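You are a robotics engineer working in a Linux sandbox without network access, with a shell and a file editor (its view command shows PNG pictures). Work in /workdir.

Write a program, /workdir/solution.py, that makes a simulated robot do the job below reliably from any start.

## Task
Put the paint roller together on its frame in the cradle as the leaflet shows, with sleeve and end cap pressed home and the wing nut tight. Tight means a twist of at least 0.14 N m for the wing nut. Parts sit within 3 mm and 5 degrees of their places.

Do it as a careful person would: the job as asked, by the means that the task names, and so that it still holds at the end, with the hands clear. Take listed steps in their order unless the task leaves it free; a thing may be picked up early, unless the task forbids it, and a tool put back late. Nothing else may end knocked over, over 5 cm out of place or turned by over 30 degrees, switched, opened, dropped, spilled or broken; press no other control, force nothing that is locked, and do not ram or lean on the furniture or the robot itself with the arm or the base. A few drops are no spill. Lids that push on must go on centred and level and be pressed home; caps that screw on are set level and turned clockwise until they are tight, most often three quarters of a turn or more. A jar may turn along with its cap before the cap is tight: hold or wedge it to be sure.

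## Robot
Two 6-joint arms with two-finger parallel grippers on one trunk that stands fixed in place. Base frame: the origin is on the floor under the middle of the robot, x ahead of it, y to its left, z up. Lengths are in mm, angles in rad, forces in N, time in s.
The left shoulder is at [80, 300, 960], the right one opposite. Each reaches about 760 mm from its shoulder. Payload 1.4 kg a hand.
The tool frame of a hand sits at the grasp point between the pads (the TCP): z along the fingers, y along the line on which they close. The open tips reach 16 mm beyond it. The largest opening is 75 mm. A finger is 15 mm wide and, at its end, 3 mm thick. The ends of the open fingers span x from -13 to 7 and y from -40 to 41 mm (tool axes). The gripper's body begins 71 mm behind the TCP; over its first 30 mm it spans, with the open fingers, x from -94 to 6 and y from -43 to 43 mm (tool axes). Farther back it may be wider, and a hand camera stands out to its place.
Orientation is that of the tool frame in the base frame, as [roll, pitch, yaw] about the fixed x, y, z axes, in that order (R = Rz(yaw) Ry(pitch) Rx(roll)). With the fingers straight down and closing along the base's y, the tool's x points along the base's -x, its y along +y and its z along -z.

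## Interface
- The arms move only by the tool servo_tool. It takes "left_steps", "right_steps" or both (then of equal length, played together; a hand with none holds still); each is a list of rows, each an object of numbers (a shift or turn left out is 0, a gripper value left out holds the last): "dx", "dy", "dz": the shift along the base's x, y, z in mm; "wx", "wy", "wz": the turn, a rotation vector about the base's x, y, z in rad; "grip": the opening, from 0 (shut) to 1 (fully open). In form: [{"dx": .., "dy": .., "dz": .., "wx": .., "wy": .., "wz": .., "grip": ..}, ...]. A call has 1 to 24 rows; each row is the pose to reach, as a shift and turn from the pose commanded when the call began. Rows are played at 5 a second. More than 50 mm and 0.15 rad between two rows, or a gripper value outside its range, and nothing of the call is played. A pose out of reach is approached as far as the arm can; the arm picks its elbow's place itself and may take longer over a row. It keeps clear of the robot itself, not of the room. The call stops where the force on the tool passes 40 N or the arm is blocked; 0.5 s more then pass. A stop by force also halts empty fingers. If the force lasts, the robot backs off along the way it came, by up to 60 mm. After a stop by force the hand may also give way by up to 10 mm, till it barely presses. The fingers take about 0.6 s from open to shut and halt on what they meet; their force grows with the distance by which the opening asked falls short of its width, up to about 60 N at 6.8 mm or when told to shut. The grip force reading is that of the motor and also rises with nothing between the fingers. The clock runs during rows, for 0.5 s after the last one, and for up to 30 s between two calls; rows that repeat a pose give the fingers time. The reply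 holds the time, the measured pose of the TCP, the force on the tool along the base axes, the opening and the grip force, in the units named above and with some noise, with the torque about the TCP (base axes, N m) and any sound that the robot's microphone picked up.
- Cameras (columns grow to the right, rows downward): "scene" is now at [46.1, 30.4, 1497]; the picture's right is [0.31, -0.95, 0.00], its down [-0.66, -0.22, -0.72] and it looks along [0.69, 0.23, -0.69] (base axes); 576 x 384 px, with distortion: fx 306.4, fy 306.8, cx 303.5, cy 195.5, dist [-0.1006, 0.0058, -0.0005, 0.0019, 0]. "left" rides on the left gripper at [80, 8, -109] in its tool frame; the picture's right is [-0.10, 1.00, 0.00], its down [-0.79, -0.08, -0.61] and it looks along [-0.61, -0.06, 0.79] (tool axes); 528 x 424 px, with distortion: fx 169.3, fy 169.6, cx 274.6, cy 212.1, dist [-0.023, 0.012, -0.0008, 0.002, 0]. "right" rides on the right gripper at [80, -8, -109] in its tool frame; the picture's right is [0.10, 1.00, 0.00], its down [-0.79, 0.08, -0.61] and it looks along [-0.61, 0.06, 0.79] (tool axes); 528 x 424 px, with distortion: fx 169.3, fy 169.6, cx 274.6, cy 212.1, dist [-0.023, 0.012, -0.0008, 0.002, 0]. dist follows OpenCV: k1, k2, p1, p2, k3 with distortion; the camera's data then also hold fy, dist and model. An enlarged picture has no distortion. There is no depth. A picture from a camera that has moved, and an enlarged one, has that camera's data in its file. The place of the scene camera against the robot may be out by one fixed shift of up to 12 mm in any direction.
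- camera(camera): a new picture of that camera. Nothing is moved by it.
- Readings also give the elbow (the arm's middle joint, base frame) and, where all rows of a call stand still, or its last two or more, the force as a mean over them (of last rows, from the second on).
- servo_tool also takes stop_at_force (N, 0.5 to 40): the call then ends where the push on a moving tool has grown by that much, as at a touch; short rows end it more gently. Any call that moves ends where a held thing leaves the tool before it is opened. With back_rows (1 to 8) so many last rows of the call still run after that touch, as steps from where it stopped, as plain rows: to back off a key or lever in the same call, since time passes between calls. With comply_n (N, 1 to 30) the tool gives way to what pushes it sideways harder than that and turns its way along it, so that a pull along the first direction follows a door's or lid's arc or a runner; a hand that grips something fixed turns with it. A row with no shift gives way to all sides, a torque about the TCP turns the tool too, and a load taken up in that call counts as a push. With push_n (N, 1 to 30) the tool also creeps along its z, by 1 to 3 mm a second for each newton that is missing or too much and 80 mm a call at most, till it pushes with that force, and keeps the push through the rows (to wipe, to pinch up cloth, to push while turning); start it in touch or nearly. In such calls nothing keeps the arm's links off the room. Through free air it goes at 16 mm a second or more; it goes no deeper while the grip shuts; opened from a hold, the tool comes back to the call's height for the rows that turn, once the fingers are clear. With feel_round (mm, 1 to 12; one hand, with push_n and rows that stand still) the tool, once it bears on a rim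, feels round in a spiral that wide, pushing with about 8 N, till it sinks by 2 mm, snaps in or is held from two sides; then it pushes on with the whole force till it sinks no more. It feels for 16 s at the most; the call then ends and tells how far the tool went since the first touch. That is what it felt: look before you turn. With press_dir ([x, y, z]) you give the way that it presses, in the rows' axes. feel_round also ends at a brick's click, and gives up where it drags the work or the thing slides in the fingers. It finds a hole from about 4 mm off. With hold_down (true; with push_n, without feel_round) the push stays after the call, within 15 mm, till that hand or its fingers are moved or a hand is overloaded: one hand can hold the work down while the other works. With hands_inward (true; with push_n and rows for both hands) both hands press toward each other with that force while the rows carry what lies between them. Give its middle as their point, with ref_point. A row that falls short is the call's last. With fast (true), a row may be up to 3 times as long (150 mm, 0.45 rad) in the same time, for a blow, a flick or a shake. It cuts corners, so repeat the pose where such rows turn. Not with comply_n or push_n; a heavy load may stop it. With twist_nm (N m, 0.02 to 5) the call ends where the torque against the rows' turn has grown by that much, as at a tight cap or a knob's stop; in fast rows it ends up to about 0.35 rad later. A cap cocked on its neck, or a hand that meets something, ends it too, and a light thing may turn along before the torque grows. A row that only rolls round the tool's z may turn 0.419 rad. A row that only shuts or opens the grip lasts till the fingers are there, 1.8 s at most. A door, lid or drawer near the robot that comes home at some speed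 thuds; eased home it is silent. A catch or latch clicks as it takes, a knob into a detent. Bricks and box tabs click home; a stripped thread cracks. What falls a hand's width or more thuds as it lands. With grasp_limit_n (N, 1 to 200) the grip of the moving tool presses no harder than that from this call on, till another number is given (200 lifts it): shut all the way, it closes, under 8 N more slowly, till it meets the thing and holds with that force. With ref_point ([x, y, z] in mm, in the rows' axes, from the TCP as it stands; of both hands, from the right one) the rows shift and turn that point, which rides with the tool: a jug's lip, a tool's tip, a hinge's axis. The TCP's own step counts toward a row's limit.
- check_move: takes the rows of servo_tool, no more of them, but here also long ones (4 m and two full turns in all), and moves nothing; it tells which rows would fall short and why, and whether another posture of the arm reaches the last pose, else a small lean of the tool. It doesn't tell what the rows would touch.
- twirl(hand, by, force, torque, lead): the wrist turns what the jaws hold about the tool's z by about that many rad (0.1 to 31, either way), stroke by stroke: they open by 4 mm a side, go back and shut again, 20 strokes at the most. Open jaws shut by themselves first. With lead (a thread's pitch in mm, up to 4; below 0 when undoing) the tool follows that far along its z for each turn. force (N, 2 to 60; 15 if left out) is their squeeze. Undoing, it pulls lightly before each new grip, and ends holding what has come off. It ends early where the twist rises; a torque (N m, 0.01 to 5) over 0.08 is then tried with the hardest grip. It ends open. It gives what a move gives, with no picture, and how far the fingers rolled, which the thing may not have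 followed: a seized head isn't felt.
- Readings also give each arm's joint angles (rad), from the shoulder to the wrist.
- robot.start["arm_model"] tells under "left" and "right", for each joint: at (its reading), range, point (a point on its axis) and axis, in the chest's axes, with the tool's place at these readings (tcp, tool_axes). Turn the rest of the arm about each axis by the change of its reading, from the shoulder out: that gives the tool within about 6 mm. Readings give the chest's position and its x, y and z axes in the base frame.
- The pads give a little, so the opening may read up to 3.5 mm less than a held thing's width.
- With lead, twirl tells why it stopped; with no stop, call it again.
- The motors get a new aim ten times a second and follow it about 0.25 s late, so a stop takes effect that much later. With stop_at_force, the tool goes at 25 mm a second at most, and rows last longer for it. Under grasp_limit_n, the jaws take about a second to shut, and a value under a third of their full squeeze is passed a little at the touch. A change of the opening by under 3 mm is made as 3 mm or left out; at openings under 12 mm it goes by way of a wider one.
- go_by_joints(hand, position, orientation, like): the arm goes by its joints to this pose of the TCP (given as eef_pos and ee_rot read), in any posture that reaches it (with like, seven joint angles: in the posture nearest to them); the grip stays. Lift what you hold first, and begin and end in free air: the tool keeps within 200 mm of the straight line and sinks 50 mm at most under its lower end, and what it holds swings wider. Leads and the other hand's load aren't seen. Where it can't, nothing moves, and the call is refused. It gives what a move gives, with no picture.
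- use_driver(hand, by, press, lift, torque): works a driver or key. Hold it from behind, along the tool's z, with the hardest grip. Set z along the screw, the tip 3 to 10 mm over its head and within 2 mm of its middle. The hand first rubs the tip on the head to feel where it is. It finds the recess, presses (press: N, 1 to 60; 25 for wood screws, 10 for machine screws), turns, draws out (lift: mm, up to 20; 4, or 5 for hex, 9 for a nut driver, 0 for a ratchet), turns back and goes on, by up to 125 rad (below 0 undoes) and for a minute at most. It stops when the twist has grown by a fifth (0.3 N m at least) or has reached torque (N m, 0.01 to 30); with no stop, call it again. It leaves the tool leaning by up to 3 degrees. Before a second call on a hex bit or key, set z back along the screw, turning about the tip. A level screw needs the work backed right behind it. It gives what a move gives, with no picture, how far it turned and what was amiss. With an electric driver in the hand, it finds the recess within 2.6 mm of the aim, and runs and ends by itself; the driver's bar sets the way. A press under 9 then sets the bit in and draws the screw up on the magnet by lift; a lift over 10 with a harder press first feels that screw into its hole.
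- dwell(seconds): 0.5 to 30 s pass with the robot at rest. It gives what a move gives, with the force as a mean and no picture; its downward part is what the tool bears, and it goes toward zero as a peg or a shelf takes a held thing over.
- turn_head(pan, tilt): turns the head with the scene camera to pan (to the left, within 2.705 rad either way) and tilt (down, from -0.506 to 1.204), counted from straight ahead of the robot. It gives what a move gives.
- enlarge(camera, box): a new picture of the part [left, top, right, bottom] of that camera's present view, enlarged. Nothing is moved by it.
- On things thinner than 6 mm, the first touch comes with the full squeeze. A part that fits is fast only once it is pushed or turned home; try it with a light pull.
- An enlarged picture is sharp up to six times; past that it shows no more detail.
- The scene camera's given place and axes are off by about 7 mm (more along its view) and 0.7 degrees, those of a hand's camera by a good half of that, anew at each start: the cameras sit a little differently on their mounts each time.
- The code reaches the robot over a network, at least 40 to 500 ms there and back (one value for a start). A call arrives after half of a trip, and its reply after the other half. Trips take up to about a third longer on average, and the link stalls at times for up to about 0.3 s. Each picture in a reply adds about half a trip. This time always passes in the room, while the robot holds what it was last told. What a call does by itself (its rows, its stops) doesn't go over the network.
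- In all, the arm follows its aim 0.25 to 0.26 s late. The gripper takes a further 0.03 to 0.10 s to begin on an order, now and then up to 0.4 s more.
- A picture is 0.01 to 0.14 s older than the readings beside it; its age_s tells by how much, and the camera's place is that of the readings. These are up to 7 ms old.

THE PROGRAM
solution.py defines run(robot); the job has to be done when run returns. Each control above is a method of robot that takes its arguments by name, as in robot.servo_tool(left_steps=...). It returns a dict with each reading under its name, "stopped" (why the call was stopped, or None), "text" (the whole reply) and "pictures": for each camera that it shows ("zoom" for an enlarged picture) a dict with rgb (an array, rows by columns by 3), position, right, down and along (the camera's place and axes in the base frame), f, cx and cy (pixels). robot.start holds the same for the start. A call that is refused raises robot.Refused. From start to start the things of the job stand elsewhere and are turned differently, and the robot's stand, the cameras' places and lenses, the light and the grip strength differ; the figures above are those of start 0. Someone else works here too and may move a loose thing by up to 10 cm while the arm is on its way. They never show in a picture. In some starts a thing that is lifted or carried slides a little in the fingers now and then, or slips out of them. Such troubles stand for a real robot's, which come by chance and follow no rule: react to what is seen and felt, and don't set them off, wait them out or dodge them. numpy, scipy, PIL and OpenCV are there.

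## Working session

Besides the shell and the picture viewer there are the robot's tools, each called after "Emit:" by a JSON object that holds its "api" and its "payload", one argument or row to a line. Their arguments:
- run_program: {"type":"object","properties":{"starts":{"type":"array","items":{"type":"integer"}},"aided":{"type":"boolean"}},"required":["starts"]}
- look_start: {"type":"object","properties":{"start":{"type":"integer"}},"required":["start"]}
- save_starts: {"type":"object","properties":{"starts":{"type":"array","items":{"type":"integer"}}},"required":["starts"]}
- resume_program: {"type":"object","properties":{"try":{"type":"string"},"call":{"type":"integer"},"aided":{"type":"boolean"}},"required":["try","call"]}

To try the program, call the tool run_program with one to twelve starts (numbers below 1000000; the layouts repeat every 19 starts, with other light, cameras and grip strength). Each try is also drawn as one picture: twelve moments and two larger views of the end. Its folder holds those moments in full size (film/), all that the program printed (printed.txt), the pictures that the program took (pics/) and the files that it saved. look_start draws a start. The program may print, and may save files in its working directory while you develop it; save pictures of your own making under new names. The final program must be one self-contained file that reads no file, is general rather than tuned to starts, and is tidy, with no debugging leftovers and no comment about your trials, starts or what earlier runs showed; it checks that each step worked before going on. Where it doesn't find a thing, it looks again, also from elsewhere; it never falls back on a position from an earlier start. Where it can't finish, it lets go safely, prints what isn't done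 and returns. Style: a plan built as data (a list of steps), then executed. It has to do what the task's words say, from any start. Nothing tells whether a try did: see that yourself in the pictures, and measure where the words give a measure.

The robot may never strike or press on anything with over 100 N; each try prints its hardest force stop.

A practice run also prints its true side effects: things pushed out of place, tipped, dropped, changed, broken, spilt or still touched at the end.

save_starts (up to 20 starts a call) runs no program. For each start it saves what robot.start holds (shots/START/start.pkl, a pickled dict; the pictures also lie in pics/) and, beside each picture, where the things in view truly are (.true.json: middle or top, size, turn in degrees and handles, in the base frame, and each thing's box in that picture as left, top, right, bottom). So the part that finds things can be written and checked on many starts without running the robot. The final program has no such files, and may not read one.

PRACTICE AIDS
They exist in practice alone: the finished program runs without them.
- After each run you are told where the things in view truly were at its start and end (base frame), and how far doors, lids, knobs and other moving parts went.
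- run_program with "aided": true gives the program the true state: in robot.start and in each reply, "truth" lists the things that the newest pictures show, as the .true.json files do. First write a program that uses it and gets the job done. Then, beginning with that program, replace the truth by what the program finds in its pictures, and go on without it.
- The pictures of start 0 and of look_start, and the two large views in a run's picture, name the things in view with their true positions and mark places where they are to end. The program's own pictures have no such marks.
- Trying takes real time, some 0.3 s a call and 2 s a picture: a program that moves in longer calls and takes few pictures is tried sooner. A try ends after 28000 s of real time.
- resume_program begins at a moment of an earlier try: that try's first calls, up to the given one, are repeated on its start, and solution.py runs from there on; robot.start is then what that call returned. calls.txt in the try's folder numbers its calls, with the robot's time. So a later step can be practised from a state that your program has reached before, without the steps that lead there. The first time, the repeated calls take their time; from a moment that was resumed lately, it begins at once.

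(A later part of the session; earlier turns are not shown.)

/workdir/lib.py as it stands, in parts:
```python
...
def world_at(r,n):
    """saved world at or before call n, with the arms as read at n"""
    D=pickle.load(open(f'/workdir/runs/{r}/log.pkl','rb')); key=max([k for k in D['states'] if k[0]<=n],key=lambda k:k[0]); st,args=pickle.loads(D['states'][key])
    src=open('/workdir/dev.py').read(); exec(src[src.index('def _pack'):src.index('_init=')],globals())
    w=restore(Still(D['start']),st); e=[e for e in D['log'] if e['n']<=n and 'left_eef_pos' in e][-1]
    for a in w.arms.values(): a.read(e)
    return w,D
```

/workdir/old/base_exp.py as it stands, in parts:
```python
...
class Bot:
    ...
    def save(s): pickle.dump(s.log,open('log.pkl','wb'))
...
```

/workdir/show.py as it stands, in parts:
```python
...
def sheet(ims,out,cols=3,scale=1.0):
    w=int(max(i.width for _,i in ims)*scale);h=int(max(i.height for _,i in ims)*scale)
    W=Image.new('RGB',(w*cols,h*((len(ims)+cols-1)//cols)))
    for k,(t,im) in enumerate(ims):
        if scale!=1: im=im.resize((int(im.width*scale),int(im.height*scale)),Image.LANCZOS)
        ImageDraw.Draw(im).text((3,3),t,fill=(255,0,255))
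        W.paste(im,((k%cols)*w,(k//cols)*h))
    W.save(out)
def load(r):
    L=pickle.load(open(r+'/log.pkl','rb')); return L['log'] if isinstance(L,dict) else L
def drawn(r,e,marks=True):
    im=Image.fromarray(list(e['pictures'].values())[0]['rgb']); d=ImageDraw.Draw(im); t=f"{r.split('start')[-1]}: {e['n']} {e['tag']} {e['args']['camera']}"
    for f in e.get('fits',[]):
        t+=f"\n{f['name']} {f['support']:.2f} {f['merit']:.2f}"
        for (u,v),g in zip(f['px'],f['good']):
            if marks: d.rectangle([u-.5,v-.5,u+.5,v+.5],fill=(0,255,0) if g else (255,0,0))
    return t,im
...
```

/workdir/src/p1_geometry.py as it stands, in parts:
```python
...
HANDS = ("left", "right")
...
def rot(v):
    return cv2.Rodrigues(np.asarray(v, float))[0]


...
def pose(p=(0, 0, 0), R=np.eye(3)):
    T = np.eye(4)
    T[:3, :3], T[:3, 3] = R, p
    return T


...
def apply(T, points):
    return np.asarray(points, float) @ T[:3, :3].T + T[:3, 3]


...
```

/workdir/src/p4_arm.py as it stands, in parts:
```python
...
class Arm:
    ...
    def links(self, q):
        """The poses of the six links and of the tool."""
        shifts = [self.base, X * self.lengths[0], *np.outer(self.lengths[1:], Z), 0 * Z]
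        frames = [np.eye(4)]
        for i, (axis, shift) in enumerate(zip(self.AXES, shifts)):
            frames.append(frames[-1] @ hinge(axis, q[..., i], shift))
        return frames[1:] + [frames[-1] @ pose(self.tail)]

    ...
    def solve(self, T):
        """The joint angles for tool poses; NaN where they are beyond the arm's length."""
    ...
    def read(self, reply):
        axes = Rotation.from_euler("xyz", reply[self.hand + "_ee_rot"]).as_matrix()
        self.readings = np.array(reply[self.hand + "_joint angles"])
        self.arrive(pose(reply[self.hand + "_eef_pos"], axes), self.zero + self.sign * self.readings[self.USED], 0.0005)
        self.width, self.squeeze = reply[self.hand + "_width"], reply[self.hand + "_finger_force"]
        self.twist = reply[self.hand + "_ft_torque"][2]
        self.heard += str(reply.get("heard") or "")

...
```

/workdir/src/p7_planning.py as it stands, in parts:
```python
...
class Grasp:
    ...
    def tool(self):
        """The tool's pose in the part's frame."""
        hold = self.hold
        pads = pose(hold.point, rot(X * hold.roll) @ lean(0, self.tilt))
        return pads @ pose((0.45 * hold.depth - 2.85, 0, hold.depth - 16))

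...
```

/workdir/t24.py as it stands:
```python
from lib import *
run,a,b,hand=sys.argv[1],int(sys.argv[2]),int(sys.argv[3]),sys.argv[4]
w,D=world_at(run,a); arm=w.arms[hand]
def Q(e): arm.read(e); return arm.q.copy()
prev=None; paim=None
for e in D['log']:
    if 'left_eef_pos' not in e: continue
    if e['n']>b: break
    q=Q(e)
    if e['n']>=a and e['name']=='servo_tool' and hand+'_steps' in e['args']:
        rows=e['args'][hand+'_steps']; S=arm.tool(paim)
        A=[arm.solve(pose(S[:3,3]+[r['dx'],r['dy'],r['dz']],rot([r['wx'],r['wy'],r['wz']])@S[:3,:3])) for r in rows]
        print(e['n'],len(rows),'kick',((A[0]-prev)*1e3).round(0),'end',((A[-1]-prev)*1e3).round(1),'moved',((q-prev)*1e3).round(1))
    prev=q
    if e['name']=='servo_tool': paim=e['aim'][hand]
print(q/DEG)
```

```bash
cd /workdir && cat > t35.py <<'E'
from lib import *
import glob
rows=[]
for r in sorted(glob.glob('runs/044_*')):
    w,D=world_at(r.split('/')[1],3); prev={}; paim={}; ok={h:True for h in HANDS}
    for e in D['log']:
        if 'left_eef_pos' not in e: continue
        for hand,arm in w.arms.items():
            arm.read(e); q=arm.q.copy()
            mine=e['name']=='servo_tool' and hand+'_steps' in e['args']
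            if mine and e['stopped']: ok[hand]=False
            if mine and hand in paim and ok[hand]:
                R=e['args'][hand+'_steps']
                if len(R)>=5 and not e['args'].get('fast') and R[-1]==R[-2] and R[0]!=R[-1]:
                    S=arm.tool(paim[hand]); A=np.array([arm.solve(pose(S[:3,3]+[x['dx'],x['dy'],x['dz']],rot([x['wx'],x['wy'],x['wz']])@S[:3,:3])) for x in R])
                    L=arm.links(q); p=[l[:3,3] for l in L]; out=lambda a,b:(a-b)@np.array([np.cos(q[0]),np.sin(q[0]),0])
                    g=apply(L[-1],[-30,0,-100])
                    rows.append(np.r_[int(r[-2:])*2+(hand=='left'),e['n'],len(R),(A[-1]-prev[hand])*1e3,(A[-1]-A[max(-6,-len(A))])*1e3,(A[-1]-q)*1e3,q,out(p[2],p[1]),out(p[3],p[2]),out(g,p[3])])
            prev[hand]=q
            if e['name']=='servo_tool': paim[hand]=e['aim'][hand]
            if e['name']=='go_by_joints' and e['args']['hand']==hand: paim.pop(hand,None); ok[hand]=True
rows=np.array(rows); np.save('follows.npy',rows); print(rows.shape)
E
python3 t35.py; cat > t36.py <<'E'
import numpy as np
np.set_printoptions(precision=1,suppress=True,linewidth=170)
R=np.load('/workdir/follows.npy'); R=R[np.isfinite(R).all(1)]; D,Dl,E,Q=[R[:,3+6*i:9+6*i] for i in range(4)]; lev=R[:,-3:]/100
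for j in range(6):
  for sg in(-1,1):
   for nm,sel in (('short',R[:,2]<=10),('long',R[:,2]>10)):
    m=(sg*D[:,j]>50)&(sg*Dl[:,j]>5)&sel
    if m.sum()<15: continue
    y=sg*E[m,j]; A=np.c_[np.ones(m.sum()),lev[m]]; c=np.linalg.lstsq(A,y,rcond=None)[0]
    grp=R[m,0]; res=y-A@c; means=np.array([res[grp==g].mean() for g in np.unique(grp) if (grp==g).sum()>4])
    print(j,sg,nm,m.sum(),'lag pct',np.percentile(y,[5,50,95]),'coef',c,'resid %.1f'%res.std(),'between arms %.1f'%(means.std() if len(means) else 0))
E
python3 t36.py
```

```text
(1299, 30)
0 -1 short 18 lag pct [-1.9  5.9 14.9] coef [13.7 -0.3 -3.3 -0.1] resid 5.2 between arms 0.0
0 -1 long 363 lag pct [ 1.   5.8 12.2] coef [ 7.4 -0.2 -0.5 -0.2] resid 3.7 between arms 1.7
0 1 long 350 lag pct [-0.4  6.5 14.3] coef [13.6  0.5 -3.5  0.9] resid 4.6 between arms 2.1
1 -1 short 174 lag pct [12.8 26.6 35.3] coef [15.1  6.1  0.6  2.9] resid 4.5 between arms 1.8
1 -1 long 242 lag pct [ 1.3  7.1 29.1] coef [23.7  7.8 -2.7  1. ] resid 3.9 between arms 1.8
1 1 short 203 lag pct [13.6 22.1 35.6] coef [15.7  3.5  0.9 -1.5] resid 6.0 between arms 1.6
1 1 long 354 lag pct [12.5 22.6 31.4] coef [7.6 5.1 2.4 1.2] resid 4.7 between arms 1.9
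2 -1 short 141 lag pct [ 4.9 16.9 31. ] coef [-4.6 -2.9 11.1  1.6] resid 8.7 between arms 4.6
2 -1 long 324 lag pct [ 4.9 19.  33.3] coef [1.7 0.2 6.8 1.8] resid 9.3 between arms 3.4
2 1 short 124 lag pct [-0.2 11.4 24. ] coef [ 0.3 -0.7  4.1  5.7] resid 6.6 between arms 3.0
2 1 long 279 lag pct [ 5.6 12.7 19.8] coef [5.2 0.4 2.7 2.6] resid 4.2 between arms 1.6
3 -1 short 188 lag pct [ 3.1 17.8 29.2] coef [17.1 -2.6 -0.7  8.1] resid 6.2 between arms 2.5
3 -1 long 265 lag pct [ 2.8 17.7 32.3] coef [21.1  1.5 -7.1 13.4] resid 7.3 between arms 2.5
3 1 short 206 lag pct [ 6.5 14.4 24.7] coef [7.5 0.4 2.2 3.3] resid 5.6 between arms 2.4
3 1 long 358 lag pct [ 6.1 14.4 29.1] coef [33.4  1.2 -8.5  4.5] resid 6.7 between arms 2.0
4 -1 short 17 lag pct [ 5.5 11.9 20.3] coef [ 9.5  2.6  2.7 -5.7] resid 3.0 between arms 0.0
4 -1 long 294 lag pct [ 7.4 13.3 18.9] coef [-4.9  0.7  6.7  2.3] resid 3.3 between arms 1.7
4 1 long 300 lag pct [ 5.3 14.9 35.5] coef [33.   2.8 -8.6  2.2] resid 7.5 between arms 3.3
5 -1 short 22 lag pct [ 2.4 10.5 20. ] coef [16.7 -0.8 -2.8  1.3] resid 4.3 between arms 0.0
5 -1 long 310 lag pct [ 4.  10.9 21.2] coef [1.8 0.4 3.7 0.9] resid 5.1 between arms 1.9
5 1 short 16 lag pct [ 7.2 12.9 23.1] coef [-2.4 -0.3  7.8 -1.4] resid 6.7 between arms 0.0
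5 1 long 286 lag pct [ 0.7  9.8 17.1] coef [5.  0.7 1.7 0.4] resid 5.2 between arms 2.4
```

```bash
cd /workdir; (python3 t18.py 14 "spacer tube" early; echo; python3 t18.py 12 bush early) & (python3 t18.py 5 sleeve early) > t18b.out; wait; echo; cat t18b.out; cat t17.py
```

```text
r2 40: c 3.3/29 l0.04 q[25. 67. 33. 42. 10. 13.] 4:palm0-crad 5:fing-crad 6:palm2-crad | 31:fing-crad 31:palm3-crad 38:palm2-crad
r2 44: c -0.5/22 l0.34 q[24. 61. 46. 29.  4.  4.] -1:palm0-crad 1:palm2-crad 3:fing-crad | 23:palm3-crad 30:fing-crad 30:palm2-crad
r2 48: c -2.3/19 l0.51 q[24. 58. 54. 20.  4.  4.] -4:palm0-crad -1:fing-crad -1:palm2-crad | 19:palm3-crad 22:palm2-crad 27:fing-crad
l0 56: c -2.7/8 l0.06 q[-25.  75.  28.  27.  29.  22.] -2:palm1-axle 1:palm3-crad 3:palm3-axle | 10:palm3-axle 11:palm2-axle 13:palm1-axle
l1 56: c -3.0/5 l0.09 q[-25.  76.  29.  25.  29.  22.] -6:palm3-crad -2:palm1-axle 1:palm2-crad | 9:palm1-axle 10:palm3-axle 11:palm2-axle

l0 24: c 5.9/8 l-0.01 q[-26.  72.  28.  57.  -7. -16.] 8:fing-tabl 10:palm2-axle 13:palm0-crad | 10:palm2-axle 23:fing-crad 24:palm0-axle
l0 28: c 3.6/5 l0.11 q[-22.  70.  33.  54.  16.  33.] 4:fing-crad 8:fing-tabl 8:palm0-axle | 8:palm0-axle 21:fing-axle 23:fing-crad
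l0 40: c 1.7/14 l0.24 q[-18.  69.  38.  51.  34.  54.] 2:fing-crad 8:fing-axle 8:fing-tabl | 14:fing-axle 18:palm0-axle 24:fing-crad
l0 -28: c 3.9/22 l-0.04 q[ -13.   79.   22.   71.   27. -106.] 4:fing-crad 8:fing-tabl 11:palm0-hub | 22:fing-axle 24:fing-crad 26:palm0-axle
l1 24: c 2.3/8 l0.01 q[-26.  72.  28.  56.  -7. -16.] 3:fing-tabl 9:L3-axle 10:palm2-axle | 10:palm2-axle 23:fing-crad 23:palm0-crad

l4 60: c 2.2/18 l0.09 q[-14.  90.  25.  -5.  30. -90.] 5:L3-spac 12:palm0-tabl 14:fing-tabl | 61:L3-spac 61:palm1-spac 61:palm2-spac
l4 56: c -0.2/13 l-0.01 q[-13.  96.  20. -16.  35. -90.] 7:palm0-tabl 11:L3-spac 11:fing-tabl | 35:L3-spac 41:palm3-spac 46:palm2-spac
l1 72: c -5.5/8 l0.06 q[-19.  84.  24.  21.  14. -94.] -5:fing-tabl 11:palm3-axle 12:fing-crad | 11:palm3-axle 27:palm2-axle 33:fing-crad
l3 -108: c -5.5/9 l0.05 q[-20.  84.  23.  22.  13. -94.] -5:fing-tabl 8:fing-crad 12:palm3-axle | 12:palm3-axle 23:palm2-axle 27:fing-crad
l0 72: c -5.5/13 l0.03 q[-21.  85.  22.  22.  13. -94.] -5:fing-tabl 1:fing-crad 12:palm3-axle | 12:palm3-axle 19:palm2-axle 20:fing-crad
exec(open('t13.py').read().split("if __name__")[0])
ims=[]
for st in eval(sys.argv[1]):
    w=true_world(st); im=Image.new('RGB',(900,620),'white'); d=ImageDraw.Draw(im); c=w.place('axle')[:3,3]
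    P=lambda p:(490-(p[1]-c[1]),375-(p[0]-c[0]))
    for n in SOLIDS:
        for pc in SOLIDS[n].pieces:
            q=apply(w.place(n),pc); h=ConvexHull(q[:,:2]+np.random.rand(len(q),2)*1e-3); d.polygon([P(q[i]) for i in h.vertices],outline='black')
    for s in (300,-300): d.line([P((0,s)),P((2000,s))],fill='red')
    d.text((20,20),f'{st} axle {c}',fill='blue'); ims.append((str(st),im))
    print(st,{n:w.place(n)[:2,3].round().tolist() for n in PARTS})
sheet(ims,'v/m1.png',2,0.8)
```

```bash
cd /workdir && python3 - <<'E'
from show import *
sel={'24':list(range(160,186)),'33':[107,108,109,110,111,112,113]}
ims=[drawn('runs/044_start'+s,e) for s,ns in sel.items() for e in load('runs/044_start'+s) if e['pictures'] and e['n'] in ns]
sheet(ims[:12],'v/m1.png',4,0.8)
E
python3 t24.py 044_start24 164 180 left
```

```text
164 24 kick [-11.  44. -31. -41.  17. -34.] end [ -351.6  1883.9 -1202.9 -1569.2   531.5 -1686.5] moved [ -347.7  1857.6 -1161.9 -1536.9   514.4 -1661.1]
165 2 kick [ -8.  47. -54. -49.  23. -44.] end [ -7.6  46.6 -53.9 -49.1  22.7 -43.7] moved [ -0.5  24.  -30.  -38.8   9.7 -31.4]
167 7 kick [ -4.  31. -23. -24.  -1.  -6.] end [ -12.4  184.4 -153.1  -55.9  -11.4  -23.4] moved [  -6.7  147.1 -111.2  -50.1   -6.4  -16.7]
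169 3 kick [-14.   0.  -2.  59. -46.  48.] end [-2.5  0.  -2.4 10.1 -7.8  9.7] moved [ -0.3  -0.6  11.4  14.3 -11.4  15. ]
170 3 kick [-23.   0.  -0.  54. -74.  39.] end [ -4.3   0.   -0.    8.1 -16.5   5.4] moved [ -4.4   0.6  -0.2  10.7 -28.4  11. ]
171 3 kick [-20.   0.  -0.  40. -42.   0.] end [-2.8  0.  -0.   2.  -5.   0. ] moved [ -3.2  -0.3   9.7   3.3 -14.2   0.2]
172 3 kick [  0.  -0.   0. -38.  32. -38.] end [ 0.   0.  -0.  -7.3  4.8 -6.8] moved [ 1.7  0.5 -0.2 -4.7  9.3 -8.2]
173 3 kick [-20.  -0.   0. -39. -38. -32.] end [-2.4 -0.   0.  -5.9 -4.2 -3.9] moved [-1.1  1.3  1.1 -8.5 -8.9 -7.1]
174 3 kick [  0.   0.  -0. -36.  34. -22.] end [ 0.   0.  -0.  -4.4  5.6 -0.3] moved [  0.1  -1.4   4.  -12.8   6.7  -1.9]
176 3 kick [ -1.   1.  -1. -26. -37. -25.] end [-1.   1.1 -1.4 -2.4 -4.  -1.4] moved [ -0.8   0.3   0.1  -0.7 -10.1  -3.6]
178 5 kick [-12.  26. -28.  -4.  13. -12.] end [-36.9  69.7 -98.8   8.1  28.2 -26.3] moved [-32.8  43.5 -85.6  -2.4  13.9 -14.5]
180 14 kick [ -1. -36.  30.  13.   0.   1.] end [   5.8 -407.2   50.8  346.1    8.7    4.1] moved [   5.  -371.8   67.4  330.1    2.3    2.7]
[-14.01  66.53  31.62  10.76  30.13 -90.37]
```

View /workdir/v/m1.png

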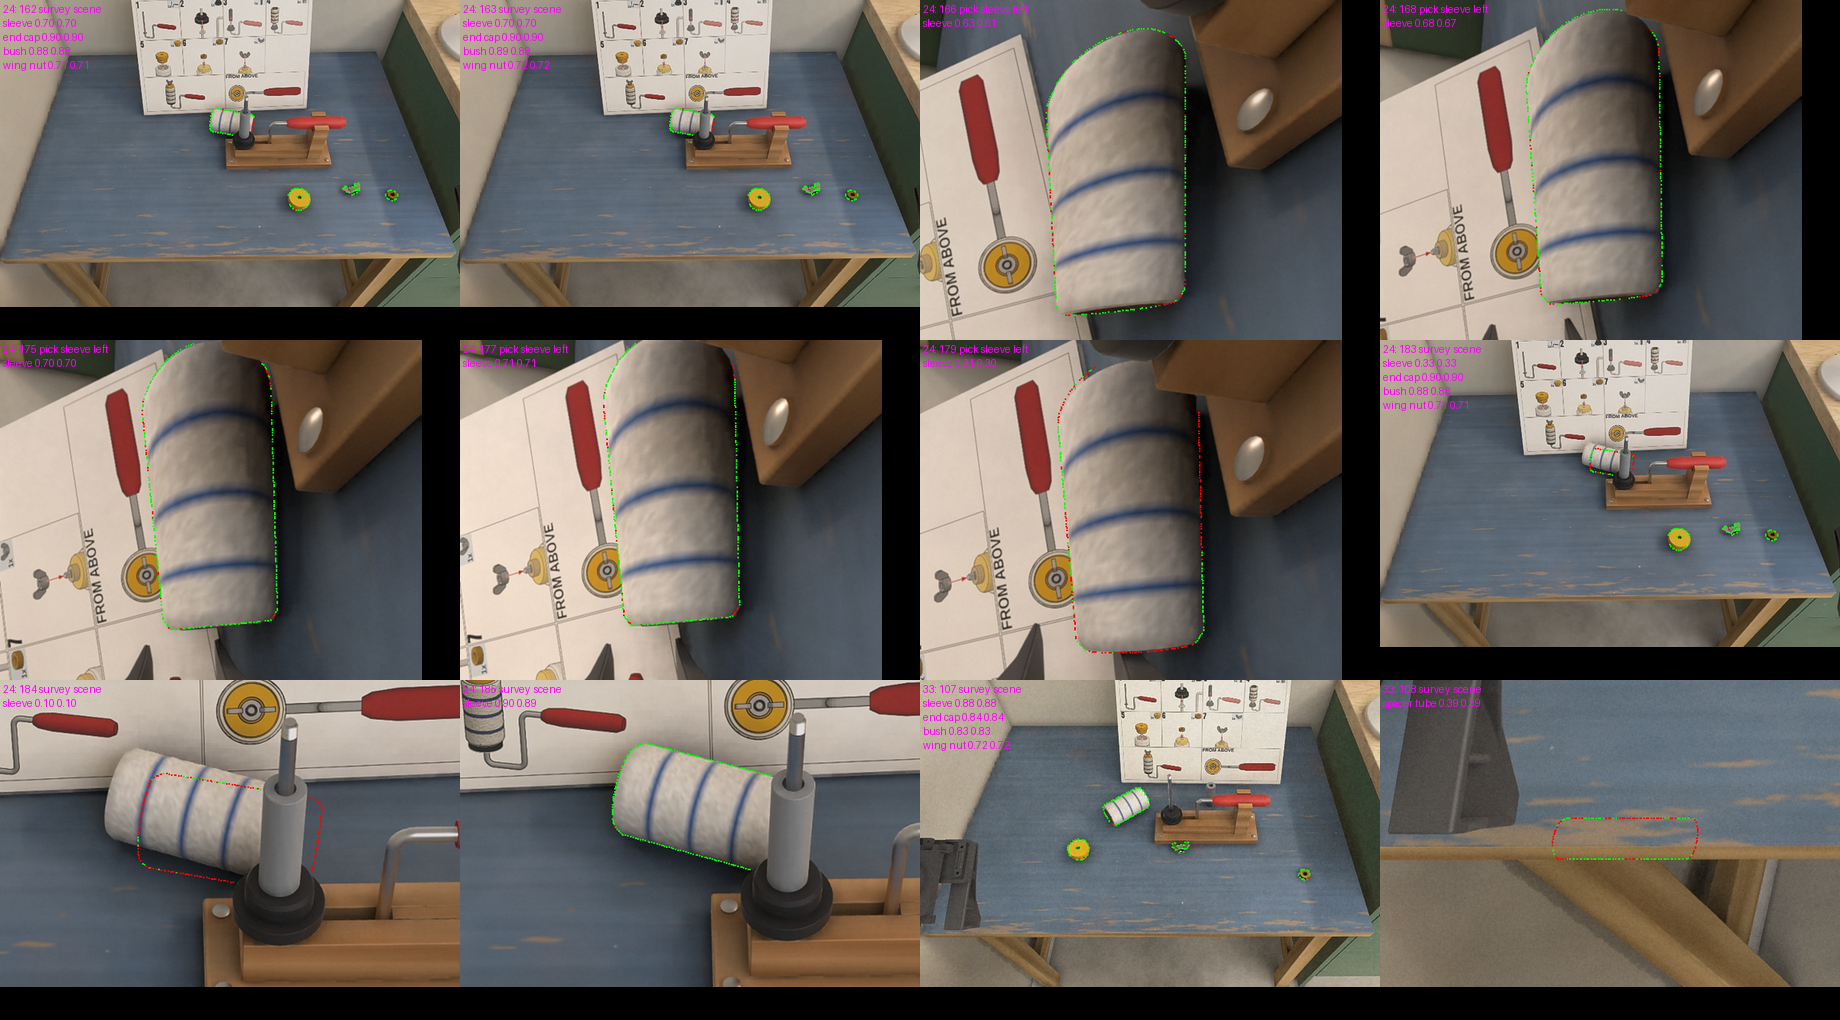

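```bash
cd /workdir && python3 - <<'E'
from show import *
import numpy as np
for r in sorted(glob.glob('runs/044_*'))[5:]:
    p=None
    for e in load(r):
        if e['name']=='go_by_joints' and e['n']>5:
            h=e['args']['hand']; print(r[5:],e['n'],e['tag'],round(e['clock']-p['clock'],1),np.subtract(e[h+'_eef_pos'],p[h+'_eef_pos']).round(1),e['text'].splitlines()[-1][:100])
        if 'left_eef_pos' in e: p=e
E
```

```text
044_start28 648 inspect  0.9 [-0.1 -0.3 -0.6] head pan, tilt: [0.0, 0.92]
044_start29 687 inspect  0.9 [-0.6 -0.2 -0.6] head pan, tilt: [0.002, 0.92]
044_start30 455 set_down wing nut 2.4 [ 0.4 -0.3  0.1] stops so far: 1
044_start30 489 recover  0.8 [0. 0. 0.] stops so far: 1
044_start34 844 recover  0.9 [ 0.  -0.8 -4.1] stops so far: 1, the hardest at 69 N
```

```bash
cd /workdir && wc -l src/* && cat src/p1* src/p2*
```

```text
  184 src/p1_geometry.py
  142 src/p2_shapes.py
  166 src/p3_vision.py
  211 src/p4_arm.py
  223 src/p5_world.py
  142 src/p6_survey.py
  290 src/p7_planning.py
  401 src/p8_skills.py
  277 src/p9_job.py
 2036 total
"""Assembles the paint roller on its frame: hub, spacer tube, sleeve, end cap, bush and wing nut.

The arms are soft and their readings are off, so all work goes by sight.  The outlines of known
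shapes are fitted in the pictures, and one Kalman filter keeps the poses of the things together
with the errors of the arms and cameras.  Lengths are in mm, angles in rad, poses 4 x 4 matrices.
"""
import contextlib
import functools
import itertools
from dataclasses import dataclass

import cv2
import numpy as np
from scipy.spatial import ConvexHull
from scipy.spatial.transform import Rotation

X, Y, Z = np.eye(3)
DEG = np.pi / 180
HANDS = ("left", "right")


# ------------------------------------------------------------------------------------- geometry

def norm(v):
    return float(np.sqrt(np.sum(np.square(v))))


def unit(v):
    return v / np.maximum(np.linalg.norm(v, axis=-1, keepdims=True), 1e-12)


def rot(v):
    return cv2.Rodrigues(np.asarray(v, float))[0]


def rotvec(R):
    return Rotation.from_matrix(R).as_rotvec()


def angle(a, b):
    return float(np.arctan2(norm(np.cross(a, b)), np.dot(a, b)))


def wrap(a, period=2 * np.pi):
    return (a + period / 2) % period - period / 2


def swing(a, b):
    """The smallest rotation that takes direction a to direction b."""
    return rot(unit(np.cross(a, b)) * angle(a, b))


def pose(p=(0, 0, 0), R=np.eye(3)):
    T = np.eye(4)
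    T[:3, :3], T[:3, 3] = R, p
    return T


def turn(v):
    return pose(R=rot(v))


def nudge(d):
    """The pose of a shift d[:3] and a rotation vector d[3:]."""
    return pose(d[:3], rot(d[3:]))


def offset(A, B):
    """The nudge that takes pose A to pose B, in the axes of A."""
    D = inv(A) @ B
    return np.r_[D[:3, 3], rotvec(D[:3, :3])]


def inv(T):
    return pose(-T[:3, :3].T @ T[:3, 3], T[:3, :3].T)


def adjoint(T):
    """The matrix that turns a nudge in the axes of pose T into a twist in the outer axes."""
    R = T[:3, :3]
    return np.block([[R, np.cross(T[:3, 3], R.T).T], [0 * R, R]])


def root(cov):
    """A matrix that turns unit noise into noise of this covariance."""
    values, vectors = np.linalg.eigh(cov)
    return vectors * np.sqrt(np.maximum(values, 0))


def apply(T, points):
    return np.asarray(points, float) @ T[:3, :3].T + T[:3, 3]


def lean(heading, tilt, roll=0.0):
    """The tool's axes with the fingers tilted from straight down toward a heading."""
    return rot(Z * heading) @ rot(Y * (np.pi - tilt)) @ rot(Z * roll)


def yaw_of(T):
    """How far a pose is turned about the upright, going by its y axis."""
    return float(np.arctan2(-T[0, 1], T[1, 1]))


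def lathe(*profile, sides=48):
    """The corners of a body of revolution about z with a profile of (radius, height)."""
    a = np.arange(sides) * 2 * np.pi / sides
    return np.array([(r * np.cos(t), r * np.sin(t), z) for r, z in profile for t in a])


def box(xs, ys, zs):
    return np.array(list(itertools.product(xs, ys, zs)), float)


class Solid:
    """A union of convex pieces, each given by its corners, with points along their edges.

    Bores are (radius, height, facing) of a round mouth in a face that looks up (1) or down (-1).
    With creases, sharp edges count as outline even where both their faces are in view.
    """

    def __init__(self, *pieces, bores=(), creases=False, spacing=0.8):
        self.pieces, self.corners = pieces, np.vstack(pieces)
        self.centre = (self.corners.min(0) + self.corners.max(0)) / 2
        self.planes, rows = [], []
        for corners in pieces:
            hull = ConvexHull(corners)
            self.planes.append(np.unique(hull.equations.round(5), axis=0))
            for i, j in itertools.product(range(len(hull.simplices)), range(3)):
                k = hull.neighbors[i, j]
                n1, n2 = hull.equations[i, :3], hull.equations[k, :3]
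                if k > i and n1 @ n2 < 0.9999:
                    a, b = corners[np.delete(hull.simplices[i], j)]
                    count = max(1, round(norm(b - a) / spacing))
                    points = a + np.outer((np.arange(count) + 0.5) / count, b - a)
                    rows.append(np.c_[points, np.tile(np.r_[unit(b - a), n1, n2], (count, 1))])
        rows = np.vstack(rows)
        touching = sum((rows[:, :3] @ p[:, :3].T + p[:, 3]).max(1) < 0.02 for p in self.planes)
        rows = [rows[touching < 2]]
        for radius, height, facing in bores:
            points = lathe((radius, height), sides=40)
            rows.append(np.c_[points, unit(np.cross(Z, points)), np.tile(np.r_[Z, Z] * facing, (40, 1))])
        self.points, self.along, self.side1, self.side2 = np.split(np.vstack(rows), 4, axis=1)
        bend = (self.side1 * self.side2).sum(1)
        self.marked = (bend > 0.99999) | (creases & (bend < 0.3))

    def outline(self, eye):
        """Points of the pieces' outlines as seen from eye, with their directions and outward normals."""
        view = unit(eye - self.points)
        a, b = (view * self.side1).sum(1), (view * self.side2).sum(1)
        keep = (a * b < 0) | (self.marked & (np.minimum(a, b) > 0.2))
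        return self.points[keep], self.along[keep], unit((self.side1 + self.side2)[keep])

    def fences(self):
        """A few planes round each piece."""
        facings = np.vstack([lathe((1, 0), sides=16), Z, -Z])
        return [planes if len(planes) < 18 else np.c_[facings, -(corners @ facings.T).max(0)]
                for planes, corners in zip(self.planes, self.pieces)]

    def gap(self, points):
        """How far each point is outside the solid, at least."""
        return np.min([(points @ fence[:, :3].T + fence[:, 3]).max(-1) for fence in self.fences], axis=0)

    @functools.lru_cache(maxsize=64)
    def dots(self, spacing):
        """Points spread over the surface."""
        found = []
        for corners in self.pieces:
            for triangle in corners[ConvexHull(corners).simplices]:
                n = int(np.linalg.norm(triangle - np.roll(triangle, 1, 0), axis=1).max() / spacing) + 1
                found += [np.array([i, j, n - i - j]) @ triangle / n for i in range(n + 1) for j in range(n + 1 - i)]
        found = np.vstack([self.corners, found])
        return found[np.unique((found / spacing).round(), axis=0, return_index=True)[1]]

    def hides(self, eye, points, margin=0.0):
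        """Whether the solid, grown by margin, lies between the eye and each point."""
        hidden = np.zeros(len(points), bool)
        for planes in self.planes:
            start = planes[:, :3] @ eye + planes[:, 3] - margin
            slope = (points - eye) @ planes[:, :3].T
            t = -start / np.where(np.abs(slope) < 1e-9, 1e-9, slope)
            enter = np.where(slope < 0, t, 0).max(1, initial=0)
            hidden |= enter < np.where(slope < 0, 1, t).min(1, initial=1)
        return hidden


# --------------------------------------------------------------------------------------- shapes

TABLE = 740.0                       # height of the table's top
COLLAR, AXLE_TOP = 52.6, 194.0      # heights over the table
SLEEVE, CAP, NUT = "sleeve", "end cap", "wing nut"
FLIP, LIE = turn(Y * np.pi), turn(Y * np.pi / 2)


@dataclass(frozen=True)
class Hold:
    """A place for the fingers on a part.  Only plain ones, across its axis, serve for mounting it."""

    station: float              # height on the part's axis
    depth: float                # how far that lies behind the fingertips
    width: float                # between the fingers
    side: float = 0             # how far off the axis: on the wall, with one finger in the bore
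    roll: float = 0             # how far the fingers' line is turned toward the axis

    @property
    def plain(self):
        return not self.side and not self.roll

    @property
    def point(self):
        """The middle between the pads.  A finger that slants into a bore is centred in it."""
        return np.array([7 if self.side else 0, self.side, self.station])

    @property
    def tilts(self):
        """The angles that the fingers may make with the part's axis."""
        return (np.arange(40, 61, 4) if self.side else np.arange(-148, 149, 4)) * DEG

    @property
    def opening(self):
        return min(self.width + 22, 75)

    @property
    def entry(self):
        """The way along the part's axis by which the fingers come in."""
        return 24 if self.side else 0


@dataclass
class Part:
    """A part's solid has its origin in the middle of its lower face, and z up as assembled."""

    solid: Solid
    colours: str                # how it may look: "yellow", "dark" or "light"
    seat: float                 # height over the table at which its lower face belongs
    holds: list                 # the best first
    squeeze: float = 25         # N
    reversible: bool = False    # it looks the same either way up
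    mouth: float = AXLE_TOP     # height at which it begins to be guided
    snug: float = 0             # how far above its seat it stays till it is pressed or screwed home
    slump: float = 0            # how far its top may sink from level when it lies on its side
    winged: bool = False        # not round

    def __post_init__(self):
        self.height = self.solid.corners[:, 2].max()
        self.radius = self.solid.corners[:, 1].max()
        self.width = self.holds[0].width

    def rests(self):
        """The ways it can rest on the table, upright and lying first: the pose of each, and the period of its yaw."""
        rests = [(np.eye(4), np.pi if self.winged else 0), (LIE, np.pi if self.reversible else 2 * np.pi)]
        if not self.reversible:
            rests += [(FLIP, rests[0][1]), (LIE @ turn(Y * self.slump), 2 * np.pi)]
        if self.winged:
            rests += [(LIE @ turn(Z * roll), 2 * np.pi) for roll in (-0.37, 0.37)]
        middle = pose(-Z * self.height / 2)
        return [(pose(-Z * apply(T @ middle, self.solid.corners)[:, 2].min()) @ T @ middle, period)
                for T, period in rests]


def wing(side):
    outline = [(7, 0.9), (13.1, 2.25), (19.7, 11.55), (19.1, 18.6), (17.4, 20.1), (13, 20.9), (10.6, 19.1), (7, 10)]
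    return np.array([(x, side * r, z) for r, z in outline for x in (-1.6, 1.6)])


PARTS = {
    "hub": Part(Solid(lathe((24.6, 0), (25, 0.4), (25, 9.6), (24.6, 10)), lathe((18.8, 9), (18.8, 21), (17.3, 24)),
                      bores=[(4.6, 24, 1)]),
                "dark", COLLAR, [Hold(19.5, 5, 37.6), Hold(3, 5, 50)], slump=28 * DEG),
    "spacer tube": Part(Solid(lathe((10.7, 0), (11, 0.3), (11, 71.2), (10.7, 71.5))),
                        "light", COLLAR + 24, [Hold(52, 8, 22), Hold(40, 8, 22), Hold(62, 6, 22)], reversible=True),
    SLEEVE: Part(Solid(lathe((24.7, 0), (26, 1.5), (28.2, 5), (28.2, 95), (26, 98.5), (24.7, 100)),
                       bores=[(20.4, 0, -1), (20.4, 100, 1)]),
                 "light", COLLAR + 10, [Hold(station, 13, 56) for station in (60, 74, 46, 32)]
                 + [Hold(92, 6, 14, side) for side in (-21, 21)],
                 squeeze=15, reversible=True, mouth=COLLAR + 24, snug=12),
    CAP: Part(Solid(lathe((17.25, 0), (18.75, 3), (18.75, 15)), lathe((22.7, 14), (23, 14.3), (23, 24.6), (21.6, 26)),
                    bores=[(4.6, 26, 1)]),
              "yellow", COLLAR + 96, [Hold(24, 5, 46), Hold(4, 5, 37.5)], snug=12, slump=-21 * DEG),
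    "bush": Part(Solid(lathe((10.5, 0), (11, 0.5), (11, 8.5), (10.5, 9)), spacing=0.5),
                 "yellow", COLLAR + 122, [Hold(10, 5, 22), Hold(4.5, 5, 22)], reversible=True),
    NUT: Part(Solid(lathe((8.9, 0), (8.9, 10.6)), wing(1), wing(-1), bores=[(5.3, 0, -1), (5.3, 10.6, 1)],
                    creases=True, spacing=0.5),
              "light or dark", COLLAR + 132.7, [Hold(station, 5, 40) for station in (14.5, 11.5, 8.5)]
              + [Hold(8, 4, 14, roll=roll) for roll in (-np.pi / 2, np.pi / 2)],
              snug=7.5, slump=35 * DEG, winged=True),
}

SHANK = pose(Z * 113.3, rot(X * np.pi / 2))
HANDLE = apply(SHANK, lathe((8, 91), (13, 110), (13, 205), (8, 217), sides=24))
BEND = apply(SHANK, lathe((4, 60), (4, 92), sides=16))
SOLIDS = {name: part.solid for name, part in PARTS.items()} | {
    "cradle": Solid(box((-39.7, 39.7), (-201, 40.5), (0, 16)), box((-22, 22), (-144.5, 20), (15, 49)),
                    box((-25.5, 25.5), (-174.6, -144.5), (15, 121)), HANDLE, BEND,
                    lathe((4, 45), (4, 105), sides=16) - Y * 57.4, creases=True, spacing=1.5),
    "axle": Solid(lathe((11, 49), (11, COLLAR)), lathe((4, 50), (4, 185), sides=32),
                  lathe((3.75, 184), (3.75, 192.5), (3, AXLE_TOP), sides=32)),
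    "leaflet": Solid(apply(turn(Y * 30 * DEG), box((0, 3), (-210, 210), (0, 306))), spacing=3),
}


@functools.cache
def assembly(*names):
    """The axle with some parts on their seats, as one solid."""
    return Solid(*SOLIDS["axle"].pieces, *[piece + Z * PARTS[name].seat for name in names for piece in SOLIDS[name].pieces])


@functools.lru_cache(maxsize=64)
def gripper(width):
    """The fingers at an opening, in tool axes."""
    tip = [(x, y, 16) for x in (6.3, -5) for y in (0, 2.8)]
    kink = [(6.3, 0, -11.1), (6.3, 7.6, -11.1), (-15.8, 0, 4), (-15.8, 4.3, 4)]
    heel = [(6.3, 2.9, -50), (6.3, 23.7, -50), (-64.4, 2.9, -50), (-64.4, 19.9, -50)]
    carriage = box((-80, 6.3), (-5, 25), (-75, -50.5))
    return Solid(*[(np.array(piece) + Y * width / 2) * [1, side, 1]
                   for piece in (tip + kink, kink + heel, carriage) for side in (1, -1)])


BLIND = Solid(box((-94, 8), (-66, 66), (-105, -46)), spacing=50)    # the fingers' slide, at any opening
PALM = Solid(box((-94, 7), (-43, 43), (-101, -68)), lathe((31, -222), (31, -100), sides=12) - X * 44,
             box((-15, 80), (-12, 12), (-126, -108)), box((72, 101), (-22, 22), (-132, -102)), spacing=50)
WRIST = Solid(box((-50, 32), (-36, 36), (-32, 40)), apply(pose(Z * 71, LIE[:3, :3]), lathe((34, -99), (34, -34), sides=12)),
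              spacing=50)
LIMBS = {1: Solid(box((-45, 45), (-45, 45), (60, 305)), spacing=50),
         2: Solid(box((-90, 40), (-45, 45), (-40, 60)), np.vstack([box((-90, -25), (-32, 32), [30]), box((-40, 32), (-32, 32), [240])]),
                  spacing=50), 3: WRIST, 6: PALM}
```

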